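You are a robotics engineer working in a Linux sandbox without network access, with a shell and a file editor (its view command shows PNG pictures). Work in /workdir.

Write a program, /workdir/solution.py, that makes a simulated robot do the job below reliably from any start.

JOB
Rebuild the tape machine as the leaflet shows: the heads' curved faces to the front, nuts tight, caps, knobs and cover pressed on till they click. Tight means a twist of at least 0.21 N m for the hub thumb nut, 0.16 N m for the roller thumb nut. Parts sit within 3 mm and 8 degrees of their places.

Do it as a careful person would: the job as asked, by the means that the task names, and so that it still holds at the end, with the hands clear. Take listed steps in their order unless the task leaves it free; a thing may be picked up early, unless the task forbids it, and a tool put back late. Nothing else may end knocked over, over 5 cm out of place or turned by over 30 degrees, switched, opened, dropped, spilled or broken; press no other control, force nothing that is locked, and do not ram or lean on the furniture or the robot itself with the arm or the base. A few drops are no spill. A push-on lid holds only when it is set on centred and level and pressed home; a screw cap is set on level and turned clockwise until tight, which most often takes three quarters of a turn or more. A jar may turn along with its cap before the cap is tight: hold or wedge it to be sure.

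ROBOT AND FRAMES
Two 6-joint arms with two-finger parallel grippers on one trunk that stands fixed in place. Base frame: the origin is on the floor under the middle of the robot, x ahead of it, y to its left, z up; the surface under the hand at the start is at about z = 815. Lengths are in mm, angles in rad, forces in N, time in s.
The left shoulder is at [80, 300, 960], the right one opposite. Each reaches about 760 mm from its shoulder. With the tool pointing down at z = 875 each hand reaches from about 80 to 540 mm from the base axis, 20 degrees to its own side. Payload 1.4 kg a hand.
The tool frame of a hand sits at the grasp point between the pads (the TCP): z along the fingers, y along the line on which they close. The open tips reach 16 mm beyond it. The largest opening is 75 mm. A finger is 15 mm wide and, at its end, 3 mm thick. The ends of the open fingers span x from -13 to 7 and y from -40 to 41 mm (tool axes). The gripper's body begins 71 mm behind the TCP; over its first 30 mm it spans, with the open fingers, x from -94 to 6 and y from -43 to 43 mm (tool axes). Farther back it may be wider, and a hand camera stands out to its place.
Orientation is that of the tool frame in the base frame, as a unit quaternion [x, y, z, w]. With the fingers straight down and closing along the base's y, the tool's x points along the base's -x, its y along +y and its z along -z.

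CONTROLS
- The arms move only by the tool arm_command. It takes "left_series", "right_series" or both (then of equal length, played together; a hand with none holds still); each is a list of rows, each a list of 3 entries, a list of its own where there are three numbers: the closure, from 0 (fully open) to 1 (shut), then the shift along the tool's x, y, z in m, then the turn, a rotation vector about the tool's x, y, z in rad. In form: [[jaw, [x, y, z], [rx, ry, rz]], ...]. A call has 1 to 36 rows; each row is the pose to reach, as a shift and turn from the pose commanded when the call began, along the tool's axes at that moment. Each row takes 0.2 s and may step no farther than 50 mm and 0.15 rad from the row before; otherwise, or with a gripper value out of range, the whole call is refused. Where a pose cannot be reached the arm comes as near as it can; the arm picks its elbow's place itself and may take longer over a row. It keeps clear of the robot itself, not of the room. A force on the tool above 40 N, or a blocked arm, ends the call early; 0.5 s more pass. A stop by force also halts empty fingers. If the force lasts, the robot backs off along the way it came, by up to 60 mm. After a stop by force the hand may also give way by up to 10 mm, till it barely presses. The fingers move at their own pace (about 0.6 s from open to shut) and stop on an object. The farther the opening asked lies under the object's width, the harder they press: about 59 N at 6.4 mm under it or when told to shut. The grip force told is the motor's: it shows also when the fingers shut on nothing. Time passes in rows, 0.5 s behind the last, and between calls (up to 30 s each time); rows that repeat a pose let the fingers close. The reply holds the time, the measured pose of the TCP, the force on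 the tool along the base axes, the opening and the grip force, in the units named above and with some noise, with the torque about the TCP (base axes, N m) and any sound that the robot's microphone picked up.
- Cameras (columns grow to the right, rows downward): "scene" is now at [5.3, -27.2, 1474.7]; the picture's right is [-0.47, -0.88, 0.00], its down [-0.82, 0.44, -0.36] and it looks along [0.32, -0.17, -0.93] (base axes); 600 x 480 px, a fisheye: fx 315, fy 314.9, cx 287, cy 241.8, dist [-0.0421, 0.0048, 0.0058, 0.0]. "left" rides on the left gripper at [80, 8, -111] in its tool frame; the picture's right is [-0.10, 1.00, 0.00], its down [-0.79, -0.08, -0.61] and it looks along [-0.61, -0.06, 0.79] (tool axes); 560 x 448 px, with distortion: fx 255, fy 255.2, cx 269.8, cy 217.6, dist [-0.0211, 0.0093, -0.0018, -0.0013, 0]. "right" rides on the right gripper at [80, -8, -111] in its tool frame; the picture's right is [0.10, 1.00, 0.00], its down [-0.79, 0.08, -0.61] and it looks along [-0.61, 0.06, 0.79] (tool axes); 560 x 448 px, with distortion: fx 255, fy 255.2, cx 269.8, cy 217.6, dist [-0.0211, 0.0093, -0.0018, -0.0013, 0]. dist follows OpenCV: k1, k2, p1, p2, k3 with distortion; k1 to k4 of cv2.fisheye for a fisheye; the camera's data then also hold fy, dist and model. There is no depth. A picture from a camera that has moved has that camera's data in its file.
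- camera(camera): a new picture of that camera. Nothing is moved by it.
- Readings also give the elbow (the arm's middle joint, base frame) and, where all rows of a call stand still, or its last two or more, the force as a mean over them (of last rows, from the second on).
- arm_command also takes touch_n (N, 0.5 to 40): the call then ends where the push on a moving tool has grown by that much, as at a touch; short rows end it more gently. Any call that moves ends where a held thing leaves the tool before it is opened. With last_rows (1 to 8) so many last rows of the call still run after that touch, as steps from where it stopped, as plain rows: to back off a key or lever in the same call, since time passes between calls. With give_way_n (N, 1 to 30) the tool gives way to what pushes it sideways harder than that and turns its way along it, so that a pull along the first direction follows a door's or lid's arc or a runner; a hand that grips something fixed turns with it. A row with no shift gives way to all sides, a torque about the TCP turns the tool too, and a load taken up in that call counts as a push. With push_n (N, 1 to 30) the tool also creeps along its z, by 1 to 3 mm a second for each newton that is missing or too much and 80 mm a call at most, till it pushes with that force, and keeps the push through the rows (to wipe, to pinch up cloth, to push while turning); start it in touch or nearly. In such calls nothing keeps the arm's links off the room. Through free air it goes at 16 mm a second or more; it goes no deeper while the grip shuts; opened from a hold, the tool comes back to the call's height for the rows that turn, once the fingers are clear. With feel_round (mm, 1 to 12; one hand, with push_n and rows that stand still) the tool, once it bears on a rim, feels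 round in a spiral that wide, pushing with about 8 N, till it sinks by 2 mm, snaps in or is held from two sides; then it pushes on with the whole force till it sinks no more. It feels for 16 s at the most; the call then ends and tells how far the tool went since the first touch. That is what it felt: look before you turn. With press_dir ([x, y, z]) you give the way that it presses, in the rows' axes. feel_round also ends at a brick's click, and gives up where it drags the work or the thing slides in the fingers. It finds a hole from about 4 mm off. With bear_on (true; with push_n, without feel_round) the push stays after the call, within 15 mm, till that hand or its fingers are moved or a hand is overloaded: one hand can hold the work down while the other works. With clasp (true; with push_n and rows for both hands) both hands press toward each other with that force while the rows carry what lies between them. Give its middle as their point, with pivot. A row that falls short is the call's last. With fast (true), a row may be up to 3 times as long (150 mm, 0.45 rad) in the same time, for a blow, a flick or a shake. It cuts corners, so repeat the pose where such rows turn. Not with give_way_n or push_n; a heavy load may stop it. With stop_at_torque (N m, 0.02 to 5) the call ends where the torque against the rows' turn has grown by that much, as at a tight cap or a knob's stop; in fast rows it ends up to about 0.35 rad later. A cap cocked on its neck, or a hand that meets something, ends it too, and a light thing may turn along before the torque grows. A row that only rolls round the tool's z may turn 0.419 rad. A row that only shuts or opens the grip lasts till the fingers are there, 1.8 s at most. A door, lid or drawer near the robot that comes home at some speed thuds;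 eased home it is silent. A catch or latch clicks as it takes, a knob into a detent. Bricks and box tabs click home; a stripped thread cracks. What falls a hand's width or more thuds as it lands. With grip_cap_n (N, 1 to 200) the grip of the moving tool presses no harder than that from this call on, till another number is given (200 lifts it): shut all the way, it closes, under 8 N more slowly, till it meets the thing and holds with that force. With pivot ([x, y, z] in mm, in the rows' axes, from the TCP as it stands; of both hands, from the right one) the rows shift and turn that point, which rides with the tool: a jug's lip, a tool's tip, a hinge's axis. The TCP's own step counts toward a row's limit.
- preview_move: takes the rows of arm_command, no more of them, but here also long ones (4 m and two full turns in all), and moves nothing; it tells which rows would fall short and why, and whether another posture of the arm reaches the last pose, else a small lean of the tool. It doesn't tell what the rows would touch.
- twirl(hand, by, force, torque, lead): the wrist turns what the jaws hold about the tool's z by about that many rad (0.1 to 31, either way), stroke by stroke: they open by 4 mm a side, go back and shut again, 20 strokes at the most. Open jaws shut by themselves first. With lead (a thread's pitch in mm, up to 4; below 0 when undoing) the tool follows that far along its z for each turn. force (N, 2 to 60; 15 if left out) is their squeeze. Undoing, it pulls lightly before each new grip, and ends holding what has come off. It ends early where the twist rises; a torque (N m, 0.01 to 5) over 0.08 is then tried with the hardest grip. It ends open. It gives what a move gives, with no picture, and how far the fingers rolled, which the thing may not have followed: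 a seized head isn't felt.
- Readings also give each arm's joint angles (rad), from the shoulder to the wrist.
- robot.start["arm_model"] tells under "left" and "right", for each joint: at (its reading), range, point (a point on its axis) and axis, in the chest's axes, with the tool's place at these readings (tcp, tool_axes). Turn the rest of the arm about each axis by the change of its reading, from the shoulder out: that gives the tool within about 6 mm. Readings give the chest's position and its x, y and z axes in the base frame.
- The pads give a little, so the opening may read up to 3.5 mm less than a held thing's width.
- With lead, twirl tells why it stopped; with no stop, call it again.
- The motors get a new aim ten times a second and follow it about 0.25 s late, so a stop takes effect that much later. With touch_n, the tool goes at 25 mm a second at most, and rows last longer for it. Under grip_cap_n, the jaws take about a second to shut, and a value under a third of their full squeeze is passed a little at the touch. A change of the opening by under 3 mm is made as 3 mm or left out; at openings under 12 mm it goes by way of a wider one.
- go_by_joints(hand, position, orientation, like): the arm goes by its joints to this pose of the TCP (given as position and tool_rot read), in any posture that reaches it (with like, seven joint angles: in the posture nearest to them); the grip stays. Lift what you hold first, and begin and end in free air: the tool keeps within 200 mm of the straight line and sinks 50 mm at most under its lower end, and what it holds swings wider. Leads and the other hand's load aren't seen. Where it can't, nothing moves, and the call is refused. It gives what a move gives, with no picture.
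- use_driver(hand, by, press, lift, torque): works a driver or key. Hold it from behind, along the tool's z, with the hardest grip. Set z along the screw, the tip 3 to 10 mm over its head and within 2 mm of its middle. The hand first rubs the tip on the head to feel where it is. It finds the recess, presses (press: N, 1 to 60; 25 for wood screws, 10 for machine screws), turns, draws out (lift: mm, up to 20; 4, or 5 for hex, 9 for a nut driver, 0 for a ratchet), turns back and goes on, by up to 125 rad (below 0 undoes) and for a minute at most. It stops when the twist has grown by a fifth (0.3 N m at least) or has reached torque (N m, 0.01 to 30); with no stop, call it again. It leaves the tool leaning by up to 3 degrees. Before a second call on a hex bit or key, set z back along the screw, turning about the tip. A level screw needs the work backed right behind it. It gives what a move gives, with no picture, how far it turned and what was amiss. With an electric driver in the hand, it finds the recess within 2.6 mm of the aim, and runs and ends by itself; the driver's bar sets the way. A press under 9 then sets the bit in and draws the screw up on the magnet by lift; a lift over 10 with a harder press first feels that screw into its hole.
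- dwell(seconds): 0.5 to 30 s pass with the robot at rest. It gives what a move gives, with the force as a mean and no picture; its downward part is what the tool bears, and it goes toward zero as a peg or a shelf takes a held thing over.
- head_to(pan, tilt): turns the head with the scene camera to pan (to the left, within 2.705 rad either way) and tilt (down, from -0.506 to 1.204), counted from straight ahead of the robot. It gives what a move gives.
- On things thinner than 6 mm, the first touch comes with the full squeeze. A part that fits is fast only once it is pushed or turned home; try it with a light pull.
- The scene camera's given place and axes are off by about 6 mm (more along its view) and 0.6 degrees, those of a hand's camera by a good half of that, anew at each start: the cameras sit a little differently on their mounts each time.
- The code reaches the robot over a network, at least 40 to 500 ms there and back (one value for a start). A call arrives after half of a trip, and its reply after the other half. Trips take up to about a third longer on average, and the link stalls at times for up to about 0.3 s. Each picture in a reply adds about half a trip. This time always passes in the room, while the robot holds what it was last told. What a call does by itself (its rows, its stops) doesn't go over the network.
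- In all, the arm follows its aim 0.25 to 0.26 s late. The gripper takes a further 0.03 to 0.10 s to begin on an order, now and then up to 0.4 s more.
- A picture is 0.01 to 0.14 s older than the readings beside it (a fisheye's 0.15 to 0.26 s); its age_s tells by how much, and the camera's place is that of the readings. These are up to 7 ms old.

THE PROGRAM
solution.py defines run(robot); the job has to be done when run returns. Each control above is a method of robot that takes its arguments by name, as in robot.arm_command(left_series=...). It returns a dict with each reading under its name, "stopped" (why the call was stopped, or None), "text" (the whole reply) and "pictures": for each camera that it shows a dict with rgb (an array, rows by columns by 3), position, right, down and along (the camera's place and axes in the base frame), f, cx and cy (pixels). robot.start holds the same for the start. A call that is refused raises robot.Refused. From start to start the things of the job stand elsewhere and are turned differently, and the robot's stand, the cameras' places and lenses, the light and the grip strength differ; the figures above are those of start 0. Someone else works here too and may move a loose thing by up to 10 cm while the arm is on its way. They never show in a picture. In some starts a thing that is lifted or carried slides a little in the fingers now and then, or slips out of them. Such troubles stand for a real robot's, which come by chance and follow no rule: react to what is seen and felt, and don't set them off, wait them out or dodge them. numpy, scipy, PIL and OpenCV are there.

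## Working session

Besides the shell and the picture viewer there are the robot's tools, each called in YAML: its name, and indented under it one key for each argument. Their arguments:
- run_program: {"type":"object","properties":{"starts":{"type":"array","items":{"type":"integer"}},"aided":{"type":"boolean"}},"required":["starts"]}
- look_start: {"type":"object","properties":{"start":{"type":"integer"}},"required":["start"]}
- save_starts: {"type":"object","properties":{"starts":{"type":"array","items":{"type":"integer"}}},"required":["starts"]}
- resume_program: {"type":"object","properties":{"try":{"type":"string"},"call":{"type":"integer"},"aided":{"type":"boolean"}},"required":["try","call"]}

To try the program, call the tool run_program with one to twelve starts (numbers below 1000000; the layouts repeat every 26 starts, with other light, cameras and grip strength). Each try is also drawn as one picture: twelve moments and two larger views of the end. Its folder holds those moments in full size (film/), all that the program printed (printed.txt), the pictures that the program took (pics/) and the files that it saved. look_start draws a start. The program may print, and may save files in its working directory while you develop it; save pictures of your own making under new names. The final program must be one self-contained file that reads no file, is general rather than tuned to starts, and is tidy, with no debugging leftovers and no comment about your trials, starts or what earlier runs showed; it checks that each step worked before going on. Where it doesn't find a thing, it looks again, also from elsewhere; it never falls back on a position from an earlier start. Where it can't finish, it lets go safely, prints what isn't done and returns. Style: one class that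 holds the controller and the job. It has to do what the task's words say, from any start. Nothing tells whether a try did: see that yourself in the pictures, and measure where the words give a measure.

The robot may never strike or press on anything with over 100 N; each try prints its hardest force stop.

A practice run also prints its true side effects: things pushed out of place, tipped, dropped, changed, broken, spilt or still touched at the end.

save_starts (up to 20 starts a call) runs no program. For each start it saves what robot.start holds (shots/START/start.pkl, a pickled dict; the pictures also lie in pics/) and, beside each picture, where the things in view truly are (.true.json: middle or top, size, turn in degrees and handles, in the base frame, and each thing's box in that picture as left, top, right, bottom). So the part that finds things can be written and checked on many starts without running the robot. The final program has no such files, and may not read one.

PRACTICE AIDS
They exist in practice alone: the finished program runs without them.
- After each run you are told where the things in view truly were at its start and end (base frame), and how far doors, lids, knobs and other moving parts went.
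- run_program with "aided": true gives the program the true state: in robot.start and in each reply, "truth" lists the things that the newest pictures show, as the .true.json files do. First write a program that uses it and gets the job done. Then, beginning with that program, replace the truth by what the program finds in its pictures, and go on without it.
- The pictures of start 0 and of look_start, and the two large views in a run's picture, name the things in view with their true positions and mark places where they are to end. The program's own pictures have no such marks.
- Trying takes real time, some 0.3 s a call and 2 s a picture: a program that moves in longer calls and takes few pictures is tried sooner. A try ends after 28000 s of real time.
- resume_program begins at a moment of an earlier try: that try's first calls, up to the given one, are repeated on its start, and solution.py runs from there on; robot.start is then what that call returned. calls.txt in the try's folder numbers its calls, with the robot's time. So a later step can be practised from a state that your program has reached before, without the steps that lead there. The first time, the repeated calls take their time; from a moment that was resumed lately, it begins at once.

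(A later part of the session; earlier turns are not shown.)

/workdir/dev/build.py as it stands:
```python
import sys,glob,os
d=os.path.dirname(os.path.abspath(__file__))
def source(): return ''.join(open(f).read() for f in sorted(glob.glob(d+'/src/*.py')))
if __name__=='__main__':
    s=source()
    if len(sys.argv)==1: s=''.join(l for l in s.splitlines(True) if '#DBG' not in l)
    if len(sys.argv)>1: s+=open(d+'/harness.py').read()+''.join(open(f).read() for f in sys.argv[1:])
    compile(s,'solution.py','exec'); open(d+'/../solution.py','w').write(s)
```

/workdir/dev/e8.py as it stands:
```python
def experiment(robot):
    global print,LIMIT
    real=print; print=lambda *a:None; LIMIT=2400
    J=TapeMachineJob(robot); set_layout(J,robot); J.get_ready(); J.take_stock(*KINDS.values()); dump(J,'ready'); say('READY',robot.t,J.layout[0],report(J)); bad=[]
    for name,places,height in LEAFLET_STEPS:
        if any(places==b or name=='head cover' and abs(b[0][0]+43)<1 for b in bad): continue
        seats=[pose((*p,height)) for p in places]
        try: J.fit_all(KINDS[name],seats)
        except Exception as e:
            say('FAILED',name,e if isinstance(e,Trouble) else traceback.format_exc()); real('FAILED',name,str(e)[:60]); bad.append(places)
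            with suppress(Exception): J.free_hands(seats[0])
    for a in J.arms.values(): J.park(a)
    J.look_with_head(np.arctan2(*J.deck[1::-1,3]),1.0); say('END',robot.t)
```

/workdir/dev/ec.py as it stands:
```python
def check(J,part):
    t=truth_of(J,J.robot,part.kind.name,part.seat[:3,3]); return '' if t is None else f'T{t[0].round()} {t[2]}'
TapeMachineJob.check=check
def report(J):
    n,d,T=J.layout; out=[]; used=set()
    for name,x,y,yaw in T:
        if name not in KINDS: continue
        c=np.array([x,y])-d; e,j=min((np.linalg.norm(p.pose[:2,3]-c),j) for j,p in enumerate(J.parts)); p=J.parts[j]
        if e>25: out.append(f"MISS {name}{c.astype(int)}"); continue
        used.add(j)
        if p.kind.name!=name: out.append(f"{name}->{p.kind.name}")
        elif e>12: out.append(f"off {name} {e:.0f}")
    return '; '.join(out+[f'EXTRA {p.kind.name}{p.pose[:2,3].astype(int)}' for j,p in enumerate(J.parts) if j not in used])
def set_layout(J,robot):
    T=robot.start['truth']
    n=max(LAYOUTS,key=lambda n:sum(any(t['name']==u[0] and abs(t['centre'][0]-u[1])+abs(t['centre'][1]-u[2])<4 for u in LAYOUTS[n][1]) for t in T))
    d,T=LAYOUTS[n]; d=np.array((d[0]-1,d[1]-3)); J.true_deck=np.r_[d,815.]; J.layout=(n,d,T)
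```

```bash
cd /workdir/dev; cat fake.py; cat lib.py
```

```text
"""offline fake robot: kinematics, crude contacts, ray-cast pictures.  python3 fake.py [-v] [-e events] layout..."""
import sys,time,lib,traceback
from lib import *
exec(open('aid.py').read().split('\n')[0])
START=pickle.load(open('/workdir/shots/12/start.pkl','rb'))
TT=tones(np.array([55.,100,140]))
def paint(n):
    m,r,g=TT+PAINTS[n][:3]; return np.exp([m+r/2-g/3,m+2*g/3,m-r/2-g/3])-8
def cast(o,d,shape,size):
    with np.errstate(all='ignore'):
        lo,hi=(size[0]-o)/d,(size[1]-o)/d; a,b=np.minimum(lo,hi),np.maximum(lo,hi)
        if shape=='cyl':
            A=d[...,0]**2+d[...,1]**2; B=o[0]*d[...,0]+o[1]*d[...,1]; D=B*B-A*(o[0]**2+o[1]**2-size[1][0]**2); q=np.sqrt(D)
            a[...,0]=a[...,1]=(-B-q)/A; b[...,0]=b[...,1]=(-B+q)/A
        t=a.max(-1); return np.where((t<b.min(-1))&(t>0),t,np.inf),a.argmax(-1)
def part_prims(k,F):
    top,side,patch=(paint(k.paints[i]) for i in (0,1,-1)); out=[]
    if k.box:
        d,w=k.box; head=k.name!='head cover'
        out.append((F,'box',((-5.5 if head else -d,-w,0),(d,w,k.height)),top,side))
        if head:
            for y in (11.3,10,8.3,6,3.5): out.append((F,'box',((head_front(y-.6),-y,0),(-5.5,y,k.height)),patch,patch*.7))
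        return out
    P=k.profile
    for (r0,z0,_),(r1,z1,_) in zip(P,P[1:]):
        if z1>z0:
            n=1 if abs(r1-r0)<.6 else 3
            for i in range(n): r=r0+(r1-r0)*(i+.5)/n; out.append((F,'cyl',((-r,-r,z0+(z1-z0)*i/n),(r,r,z0+(z1-z0)*(i+1)/n)),top,side))
    if k.name=='pinch roller': out.append((F,'cyl',((-9.3,-9.3,-.02),(9.3,9.3,20.02)),patch,patch))
    out.append((F,'cyl',((-4.1,-4.1,-.04),(4.1,4.1,k.height+.04 if P[-1,0] else 1)),side*.35,side*.35))
    return out
class Fake:
    Refused=Refused
    def __init__(s,n,seed=0,events=''):
        s.rng=R=np.random.default_rng(seed*100+n); s.t=0; s.log=[]; s.events=events; s.bumps=[]; s.calls=0; s.pics=0; s.keep=None
        d,T=LAYOUTS[n%26]; s.deck=pose((*d,815.)); s.start=START; J=TapeMachineJob(s); s.arms=J.arms; s.parts=[]; s.pan,s.tilt=0,1.2; s.clear=J.clearance
        s.fix=machine_solids()+[block(0,0,2000,2000,TABLE-100,TABLE),block(-d[0],-d[1],163,420,-37,40)]; I=np.eye(4); c=lambda *a:np.array(a,float)
        s.static=[(I,'box',((-215,-670,-110),(495,670,TABLE)),c(55,100,140),c(40,60,80)),(I,'box',((-124.7,-187.5,TABLE),(124.3,187.5,0)),c(170,168,155),c(30,30,32)),
            (I,'box',((-57,-50,0),(-23.2,50,3.56)),c(170,125,25),c(110,80,15)),(inverse(s.deck),'box',((-163,-420,778),(163,420,855)),c(50,50,52),c(35,35,35))]
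        for y in (1,-1):
            s.static+=[(I,'box',((-125,min(y*187.5,y*199.6),TABLE),(125,max(y*187.5,y*199.6),1.44)),c(130,80,55),c(100,55,35)),(pose((59.9,y*29.94,0)),'box',((-17.24,-27.27,0),(17.24,27.27,3.69)),c(25,25,25),c(20,20,20)),
              (pose((59.96,y*29.94,0)),'box',((-15.15,-25.2,0),(15.15,25.2,3.72)),c(235,230,190),c(20,20,20)),(pose((55,y*115,0)),'cyl',((-36.3,-36.3,0),(36.3,36.3,.01)),c(70,70,70),c(70,70,70)),(pose((55,y*115,0)),'cyl',((-35.3,-35.3,0),(35.3,35.3,.02)),c(170,168,155),c(170,168,155))]
        for pl,r,h in POSTS:
            for p in pl: s.static.append((pose((*p,0)),'cyl',((-r,-r,0),(r,r,h)),c(150,150,150),c(110,110,110)))
        for name,x,y,yaw in T:
            F=pose((x-d[0],y-d[1],TABLE),about(2,np.radians(yaw+90)))
            if name in KINDS: s.parts.append(Record(kind=KINDS[name],pose=F,seat=None,home=False,turned=0,held=None))
            elif name=='leaflet':
                s.static.append((F@pose((-96,0,0),about(1,.42)),'box',((0,-210,0),(3,210,290)),c(230,230,220),c(225,225,215))); s.fix+=leaflet_solids(F@pose((-96,0,0)))
            elif 'spool' in name or 'reel' in name: s.static.append((F,'cyl',((-89,-89,0),(89,89,14)),c(200,50,40),c(120,40,40))); s.fix.append(cylinder(*F[:2,3],89,TABLE,TABLE+14))
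        for name,places,z in LEAFLET_STEPS:
            for _ in range(len(places)-sum(p.kind.name==name for p in s.parts)): s.parts.append(Record(kind=KINDS[name],pose=s.free_spot(np.array([0,R.choice([-330,330]),TABLE]),120,30),seat=None,home=False,turned=0,held=None))
        s.seats=[(name,pose((*p,z))) for name,places,z in LEAFLET_STEPS for p in places]
        for a in s.arms.values():
            a.base=inverse(s.deck); a.errors=ARM_ERRORS*R.normal(size=25)*.6; a.cmd=a.reading; a.q=a.angles.copy(); a.fric=R.uniform(.001,.005,6); a.op=75.; a.load=a.nut=None; a.mz=0; a.stick=None
        s.start={**START,**s.reply()}
    def solids(s,*skip): return s.fix+[o for p in s.parts if not p.held and not any(p is k for k in skip) for o in s.psol(p)]
    def psol(s,p):
        if p.pose[2,2]>.99: return part_solids(p.kind,p.pose)
        h=carried(p.pose,part_hull(p.kind)); (x,y),(a,b),t=cv2.minAreaRect(h[:,:2].astype(np.float32)); return [block(x,y,a/2,b/2,h[:,2].min(),h[:,2].max(),np.radians(t))]
    def free_spot(s,c,r,room,skip=None):
        while True:
            p=c+np.r_[s.rng.uniform(-r,r,2),0]
            if distances(p[None]+5*UP,[o for o in s.solids(skip) if o[7]>TABLE],99)[0]>room and p[0]>-190: return pose(p,about(2,s.rng.uniform(0,6.3)))
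            r+=.5
    def reply(s,stopped=None,text=''):
        r=dict(stopped=stopped,text=text,time=s.t,pictures={}); s.log.append(0)
        for h,a in s.arms.items():
            T=arm_frames(a,getattr(a,'qr',a.q))[0]; r.update({h+'_position':T[:3,3].round(1),h+'_tool_rot':Rotation.from_matrix(T[:3,:3]).as_quat(),h+'_gripper_width':a.op,h+'_contact_force':[0,0,0],h+'_moment':[0,0,a.mz]})
        return r
    def floor(s,p,F):
        """height at which a part at this pose is borne"""
        if p.seat is None and F[2,2]>.9:
            for name,S in s.seats:
                miss=np.hypot(*(F-S)[:2,3]); top=S[2,3]+entry_height(S)
                if name==p.kind.name and miss<12 and F[2,3]>top-15:
                    if F[2,3]>=top or miss>1.25 or p.kind.box and abs(wrap(heading_of(F)*(1+(name=='head cover'))))>.15 or getattr(p,'ontop',0): p.ontop=F[2,3]<top; return top
                    p.seat=S; p.past=False
        if p.seat is not None:
            S=p.seat; top=S[2,3]+entry_height(S)
            if F[2,3]>top: p.seat=None; return top
            if p.kind.fit=='screw': return top-3.7-(top-3.7-S[2,3])*min(p.turned/37.7,1)
            if p.kind.fit=='click' and not p.home: return S[2,3]+1
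            if p.kind.name in('pinch roller','reel table','hub adaptor') and not p.past:
                if F[2,3]>=top-12 or np.hypot(*(F-S)[:2,3])>.9 or getattr(p,'ontop',0): p.ontop=F[2,3]<top-12; return top-12
                p.past=True
            return S[2,3]
        return (0 if (np.abs(F[:2,3])<DECK_HALF).all() else TABLE)+F[2,3]-carried(F,part_hull(p.kind))[:,2].min()
    def rest(s,p,random=False):
        F=p.pose; ups=np.vstack([UP,-UP,np.eye(3)[:2],-np.eye(3)[:2]]) if p.kind.box else np.array([UP,-UP,unit(F[2,:3]*(1,1,0)+(1e-3,0,0))])
        u=ups[s.rng.integers(len(ups))] if random else ups[np.argmax(ups@F[2,:3])]; c=F[:3,3]+F[:3,2]*p.kind.height/2
        R=Rotation.align_vectors([UP],[F[:3,:3]@u])[0].as_matrix()@F[:3,:3]; p.pose=pose(c-R[:,2]*p.kind.height/2,R)
        if p.seat is not None:
            p.pose[:2,3]=p.seat[:2,3]; p.past=p.past or s.rng.random()<.7
        p.ontop=1; p.pose[2,3]=s.floor(p,p.pose)
    def arm_command(s,left_series=None,right_series=None,fast=False,stop_at_torque=None):
        a=s.arms['left' if left_series else 'right']; rows=left_series or right_series; c0=a.cmd; s.t+=.8; s.calls+=1; text=''; last=c0
        assert 0<len(rows)<=36
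        for jaw,sh,rv in rows:
            g=c0@from_twist(np.r_[np.array(sh)*1000,rv]); st=to_twist(inverse(last)@g); last=g
            if np.linalg.norm(st[:3])>50*(1+2*fast) or np.linalg.norm(st[3:])>.15*(1+2*fast) or not 0<=jaw<=1: raise Refused(f'step {st}')
        for jaw,sh,rv in rows:
            s.t+=.2; g=c0@from_twist(np.r_[np.array(sh)*1000,rv]); q=arm_angles(a,g); lim=a.limits.copy(); lim[0,2]=.2; qc=np.clip(q,*lim); a.cmd=arm_frames(a,qc)[0]
            if np.abs(a.cmd-g).max()>.5: text+=f'out of reach, approached as far as the arm can: joint {np.abs(q-qc).argmax()} short {np.abs(a.cmd-g).max():.0f}\n'
            elif body_room(a,q[None])[0]<-2 and a.stick is None: s.bumps.append(f'body@{s.t:.0f}')
            before=true_tool(a,getattr(a,'qr',a.q)); a.q=np.clip(a.q,qc-a.fric,qc+a.fric); T=true_tool(a,a.q); p=a.load; want=75*(1-jaw); skip=[p,a.nut]
            if p:
                F=T@p.held[0]; lift=max(0,s.floor(p,F)-F[2,3]); T=raised(T,lift)
                if lift>12 and p.seat is not None:
                    a.stick=a.stick or (before,p); T=a.stick[0]
                    if lift>55 and p.kind.fit=='click' and not p.home: p.home=True; text+='heard: snap\n'
                else: a.stick=None
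                p.pose=T@p.held[0]
                if p.pose[2,3]>p.held[1]+70 and p.seat is None and not p.held[2]:
                    p.held[2]=True; u=s.rng.random()
                    if 's' in s.events and u<.25: p.held[0]=inverse(T)@raised(p.pose,-5); say('   [slip]')
                    elif ('d' in s.events or 'D' in s.events) and u>.85:
                        p.held=a.load=None; p.pose[:2,3]=s.free_spot(p.pose[:3,3]*(1,1,0)+TABLE*UP,40,p.kind.radius+8,p)[:2,3]; s.rest(p,'D' in s.events); a.op=0; a.qr=a.q; a.cmd=arm_frames(a,a.q)[0]; say('   [drop]',p.pose[2,:3],p.pose[:3,3])
                        return s.reply('the held thing left the tool','heard: thud')
            elif a.nut:
                n=a.nut; n.turned-=wrap(heading_of(T)-heading_of(before)); n.turned=min(n.turned,38.2); n.pose[2,3]=s.floor(n,n.pose); a.mz=.06+max(0,n.turned-37.7)*1.5; n.home=n.turned>37.7+n.kind.torque/1.5
            elif a.op<1:
                tip=carried(T,np.array([(0,0,FINGER_TIP)]))[0]
                for o in s.parts:
                    if o.seat is not None and o.kind.fit=='click' and (a.stick is not None and a.stick[1] is o or a.stick is None and np.hypot(*(tip-o.pose[:3,3])[:2])<12):
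                        depth=o.pose[2,3]+o.kind.height-tip[2]; skip.append(o)
                        if depth>0:
                            a.stick=a.stick or (before,o); T=a.stick[0]
                            if depth>45 and not o.home: o.home=True; o.pose[2,3]=o.seat[2,3]; text+='heard: snap\n'
                        else: a.stick=None
            a.qr=angles_for(a,T)
            if want>a.op and (p or a.nut):
                if p:
                    p.held=None; z=p.pose[2,3]; s.rest(p)
                    if z-p.pose[2,3]>15 and p.seat is None: s.bumps.append(f'let fall {p.kind.name}')
                a.load=a.nut=a.stick=None; a.mz=0
            if not(a.load or a.nut):
                for o in s.parts if want<a.op else ():
                    L=inverse(T)@o.pose; H=carried(L,part_hull(o.kind)); c=H.mean(0); w=np.ptp(H[:,1]) if o.kind.box or abs(L[1,2])>.5 else o.kind.grip
                    if not o.held and abs(c[1])<a.op/2+3 and H[:,0].min()<3 and H[:,0].max()>-12 and abs(c[0])<o.kind.radius+4 and -35<H[:,2].min()<FINGER_TIP-2 and want<w and (o.seat is None or not any(k.seat is not None and np.hypot(*(k.seat-o.seat)[:2,3])<3 and k.seat[2,3]>o.seat[2,3] for k in s.parts)):
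                        skip.append(o)
                        if o.kind.box:
                            L=pose(c)@pose(axes=Rotation.align_vectors([[0,1,0]],[L[:3,np.argmax(abs(L[1,:3]))]*np.sign(L[1,np.argmax(abs(L[1,:3]))])])[0].as_matrix())@pose(-c)@L if np.abs(L[1,:3]).max()<.999 else L
                            w=np.ptp(carried(L,part_hull(o.kind))[:,1])
                        want=w-1.5
                        if o.seat is not None and o.kind.fit=='screw': a.nut=o
                        else: L[1,3]-=c[1]; o.held=[L,o.pose[2,3],False]; a.load=o; o.ontop=0
                        s.t+=.4; break
                a.op=want
            if 'm' in s.events and not a.load and s.rng.random()<.02:
                for o in s.parts:
                    if o.pose[2,3]==TABLE and 100<np.linalg.norm((o.pose-T)[:3,3])<200 and not getattr(s,'moved',0)>2 and a.op>10:
                        s.moved=getattr(s,'moved',0)+1; o.pose=s.free_spot(o.pose[:3,3],70,o.kind.radius+25,o); say('   [moved]',o.kind.name,o.pose[:2,3]); break
            load=a.load and a.load.seat is None and not a.load.ontop and carried(a.load.held[0],part_hull(a.load.kind))
            gap=s.clear(a,a.qr[None],a.op,s.solids(*skip),load if isinstance(load,np.ndarray) else None)[0]
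            if gap<-1.5 and a.stick is None and gap<body_room(a,a.qr[None])[0]-1.5: s.bumps.append(f'{gap:.0f}@{s.t:.0f}'); say('   [bump]',round(gap,1),T[:3,3].round(),a.op)
            if stop_at_torque and a.mz>stop_at_torque+.06: a.cmd=arm_frames(a,a.qr)[0]; return s.reply('torque',text)
        return s.reply(None,text)
    def head_to(s,pan,tilt): s.pan,s.tilt=pan,tilt; s.t+=1.7; return s.reply()
    def dwell(s,seconds): s.t+=seconds+1; return s.reply()
    def camera(s,camera):
        P=dict(START['pictures'][camera]); s.t+=.4; s.pics+=1
        if camera=='scene':
            R=about(2,s.pan)@about(1,s.tilt)@np.array([[0,0,1],[-1,0,0],[0,-1,0.]]); told=pose(about(2,s.pan)@(30,-22,1480),R); true=inverse(s.deck)@told@from_twist((3,-2,4,.006,-.005,.003))
        else:
            a=s.arms[camera]; q=getattr(a,'qr',a.q); told=arm_frames(a,q)[0]@a.mount; T=true_tool(a,q); true=T@true_mount(a,a.errors[16:22])
        v=Record(image=np.zeros(P['rgb'].shape,np.float32),pose=true,focal=np.array([P['f'],P['fy']]),centre=np.array([P['cx'],P['cy']]),fisheye=P['model']=='fisheye',distortion=np.array(P['dist']))
        H,W=v.image.shape[:2]
        if not hasattr(s,'rays'+camera):
            big=Record(**{**vars(v),'image':np.zeros((2*H,2*W)),'focal':2*v.focal,'centre':2*v.centre+.5,'pose':np.eye(4)}); setattr(s,'rays'+camera,lines_of_sight(big).astype(np.float32))
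        rays=getattr(s,'rays'+camera); Z=np.full((H,W),np.inf,np.float32); im=v.image; im[:]=(150,125,90)
        for F,shape,size,top,side in s.static+[x for p in s.parts for x in part_prims(p.kind,p.pose)]:
            size=np.array(size,np.float32); C=carried(F,np.array([(x,y,z) for x in np.linspace(*size[:,0],3) for y in np.linspace(*size[:,1],3) for z in size[:,2]])); z=(C-true[:3,3])@true[:3,2]
            if z.max()<0: continue
            px=project(v,C); x0,y0,x1,y1=(0,0,W,H) if z.min()<40 or np.ptp(size,axis=0).max()>200 else np.r_[px.min(0)-4,px.max(0)+5].astype(int).clip(0,(W,H,W,H))
            if x1<=x0 or y1<=y0: continue
            L=(inverse(F)@true).astype(np.float32); t,face=cast(L[:3,3],rays[y0:y1,x0:x1]@L[:3,:3].T,shape,size); m=t<Z[y0:y1,x0:x1]
            Z[y0:y1,x0:x1][m]=t[m]; lit=(face[m]==2) if abs(F[2,2])>.7 else (face[m]!=2); im[y0:y1,x0:x1][m]=np.where(lit[:,None],top,side)
        if camera!='scene':
            m=outlines(v,[carried(T,b+np.outer(np.sign(b[:,1]),(0,.2,0))) for b in gripper_bodies(a.op)])>0; im[m&(Z>(125 if a.load else 60))]=(32,32,34)
        im=(cv2.GaussianBlur(im,(0,0),.7)+s.rng.normal(0,1.5,im.shape)).clip(0,255).astype(np.uint8); s.keep=im
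        P.update(rgb=im,position=told[:3,3],right=told[:3,0],down=told[:3,1],along=told[:3,2]); r=s.reply(); r['pictures']={camera:P}; return r
    def verdict(s):
        bad=[p.kind.name for p in s.parts if p.seat is None or abs(p.pose[2,3]-p.seat[2,3])>1 or p.kind.fit!='loose' and not p.home]
        return f"sim {s.t:.0f}s calls {s.calls} pics {s.pics} bad {bad if len(bad)<4 else len(bad)} bumps {len(s.bumps)} {s.bumps[:5]}"
def _rec(m):
    def f(J,*a,**k): v=m(J,*a,**k); v.call=len(J.robot.log); return v
    return f
TapeMachineJob.look=_rec(TapeMachineJob.look); TapeMachineJob.check=lambda J,p:''
if __name__=='__main__':
    A=sys.argv[1:]; ev=A[A.index('-e')+1] if '-e' in A else ''
    for n in [int(x) for x in A if x.isdigit()]:
        out=open(f'fk/{n}.txt','w',buffering=1); say=lib.say=lambda *a:print(*a,file=out); lib.print=lambda *a:print('PRINT',*a,file=out)
        t0=time.time(); F=Fake(n,n//26,ev)
        try:
            J=TapeMachineJob(F)
            if '-k' in A:
                k0,k1=map(int,A[A.index('-k')+1].split(':')); J.get_ready(); J.take_stock(*KINDS.values())
                for name,places,z in LEAFLET_STEPS[:k0]:
                    for pl,p,q in zip(places,[p for p in F.parts if p.kind.name==name],J.loose_parts(KINDS[name])): p.seat=q.seat=pose((*pl,z)); p.pose=p.seat.copy(); q.pose=p.seat.copy(); p.home=q.seated=p.past=True
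                for name,places,z in LEAFLET_STEPS[k0:k1]: J.fit_all(KINDS[name],[pose((*p,z)) for p in places])
            else: J.run()
        except Exception: say(traceback.format_exc()); print(traceback.format_exc()[-500:])
        if F.keep is not None: save(f'fk/{n}.png',F.keep)
        txt=open(f'fk/{n}.txt').read(); print(n,f'{time.time()-t0:.0f}s',F.verdict(),'troubles',txt.count('TROUBLE'),'changed',txt.count('changed'),'search',txt.count('search'),[l[6:120] for l in txt.split('\n') if 'Stopped' in l],flush=True)
"""offline: the program's code, plus replay of logged runs"""
import build,pickle,glob,json,os
def say(*a): pass
exec(compile(build.source(),'src','exec'))
np.set_printoptions(precision=2,suppress=True,linewidth=200)
def save(n,rgb): cv2.imwrite(n,np.ascontiguousarray(np.clip(rgb,0,255).astype(np.uint8)[...,::-1]))
def load(run):
    d=f'/workdir/runs/{run}'; L=pickle.load(open(d+'/log.pkl','rb'))
    fs=sorted((f for f in glob.glob(d+'/pics/*.png') if not os.path.basename(f).startswith('000_')),key=lambda f:int(os.path.basename(f).split('_')[0])); i=0
    for n,k,r in L[1:]:
        for c,p in r['pictures'].items():
            p['file']=fs[i]; assert fs[i].endswith(c+'.png'); i+=1
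    return L
def rgb(p): return cv2.imread(p['file'])[...,::-1]
class Refused(Exception): pass
class Replay:
    Refused=Refused
    def __init__(s,run): s.L=load(run); s.start=s.L[0][2]; s.i=0; s.t=0; s.log=[]
    def __getattr__(s,n):
        def f(**k):
            s.i+=1
            if s.i>=len(s.L): raise EOFError
            m,kk,r=s.L[s.i]
            if m!=n: raise EOFError(f'diverged at {s.i}: {m} vs {n}')
            s.t=r.get('time',s.t); s.last=r
            return {**r,'pictures':{c:{**p,'rgb':rgb(p)} for c,p in r['pictures'].items()}}
        return f
def grid(ims,cols):
    H=max(i.shape[0] for i in ims);W=max(i.shape[1] for i in ims)
    M=np.zeros((-(-len(ims)//cols)*H,cols*W,3),np.uint8)
    for k,i in enumerate(ims): M[k//cols*H:k//cols*H+i.shape[0],k%cols*W:k%cols*W+i.shape[1]]=np.clip(i,0,255)
    return M
def cached(n):
    C=pickle.load(open(f'/workdir/dev/cache/{n}.pkl','rb'))
    C['views']=[Record(**{**w,'image':w['image'].astype(np.float32),'hidden':w['hidden'].astype(np.uint8)}) for w in C['views']]
    C['arms']={h:Record(**a) for h,a in C['arms'].items()}
    return Record(**C)
def crop(v,p,half_mm,size=200,rot=None):
    """crop round a 3D point"""
    c=project(v,np.array([p],float))[0]; dist=np.linalg.norm(v.pose[:3,3]-p); s=half_mm/dist*v.focal[0]/(size/2)
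    if rot is None: rot=not v.fisheye
    g=(np.arange(size)-size/2+.5)*s*(-1 if rot else 1)
    m=np.stack(np.broadcast_arrays(c[0]+g[None],c[1]+g[:,None]),-1).astype(np.float32)
    im=cv2.remap(v.image,m[...,0],m[...,1],cv2.INTER_CUBIC)
    return im,(lambda q:(project(v,q)-c)/s*(-1 if rot else 1)+size/2-.5)
def run_views(run):
    L=load(run); V={}
    for i,w in pickle.load(open(f'/workdir/runs/{run}/views.pkl','rb')).items():
        v=Record(**w); p,=L[i][2]['pictures'].values(); v.image=rgb(p).astype(np.float32); v.truth=L[i][2].get('truth'); v.arm=None
        v.hidden=outlines(v,[carried(v.tool,b) for b in gripper_bodies(v.opening)],3) if v.hand else np.zeros(v.image.shape[:2],np.uint8); V[i]=v
    return V
def overlay(v,kind,F,half=None,size=200,label='',more=()):
    im,f=crop(v,F[:3,3]+kind.height/2*UP,half or kind.radius*1.3+8,size); im=np.ascontiguousarray(np.clip(im,0,255).astype(np.uint8))
    for G,col in ((F,(255,0,255)),*((G,(0,255,0)) for G in more)):
        for p in f(carried(G,part_edges(kind,(inverse(G)@v.pose)[:3,3])[:,:3])): cv2.circle(im,(int(round(p[0])),int(round(p[1]))),0,col,1)
    cv2.putText(im,str(label),(2,11),0,.38,(255,255,0),1); return im
def state(run,tag='ready'):
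    d=pickle.load(open(f'/workdir/runs/{run}/state_{tag}.pkl','rb')); J=TapeMachineJob.__new__(TapeMachineJob); vars(J).update(d)
    J.parts=[Record(**{**p,'kind':KINDS[p['kind']]}) for p in J.parts]
    J.arms={h:Record(**{**a,'last_view':Record(**a['last_view'],image=np.zeros((448,560,3)),hidden=np.zeros((448,560),np.uint8))}) for h,a in J.arms.items()}; J.working=J.arms['left']; return J
```

```bash
cd /workdir/dev; sed -i 's/LIMIT=2400/LIMIT=2600/' e8.py; python3 build.py aid.py ec.py e8.py && rm -rf src_025 && cp -r src src_025 && OMP_NUM_THREADS=1 timeout 500 python3 fake.py -k 0:2 0; df -h /workdir | tail -1; du -sh /workdir/runs
```

```text
0 104s sim 192s calls 56 pics 31 bad 17 bumps 0 [] troubles 1 changed 2 search 5 []
/dev/vda        252G  2.4G   79G   3% /
423M	/workdir/runs
```

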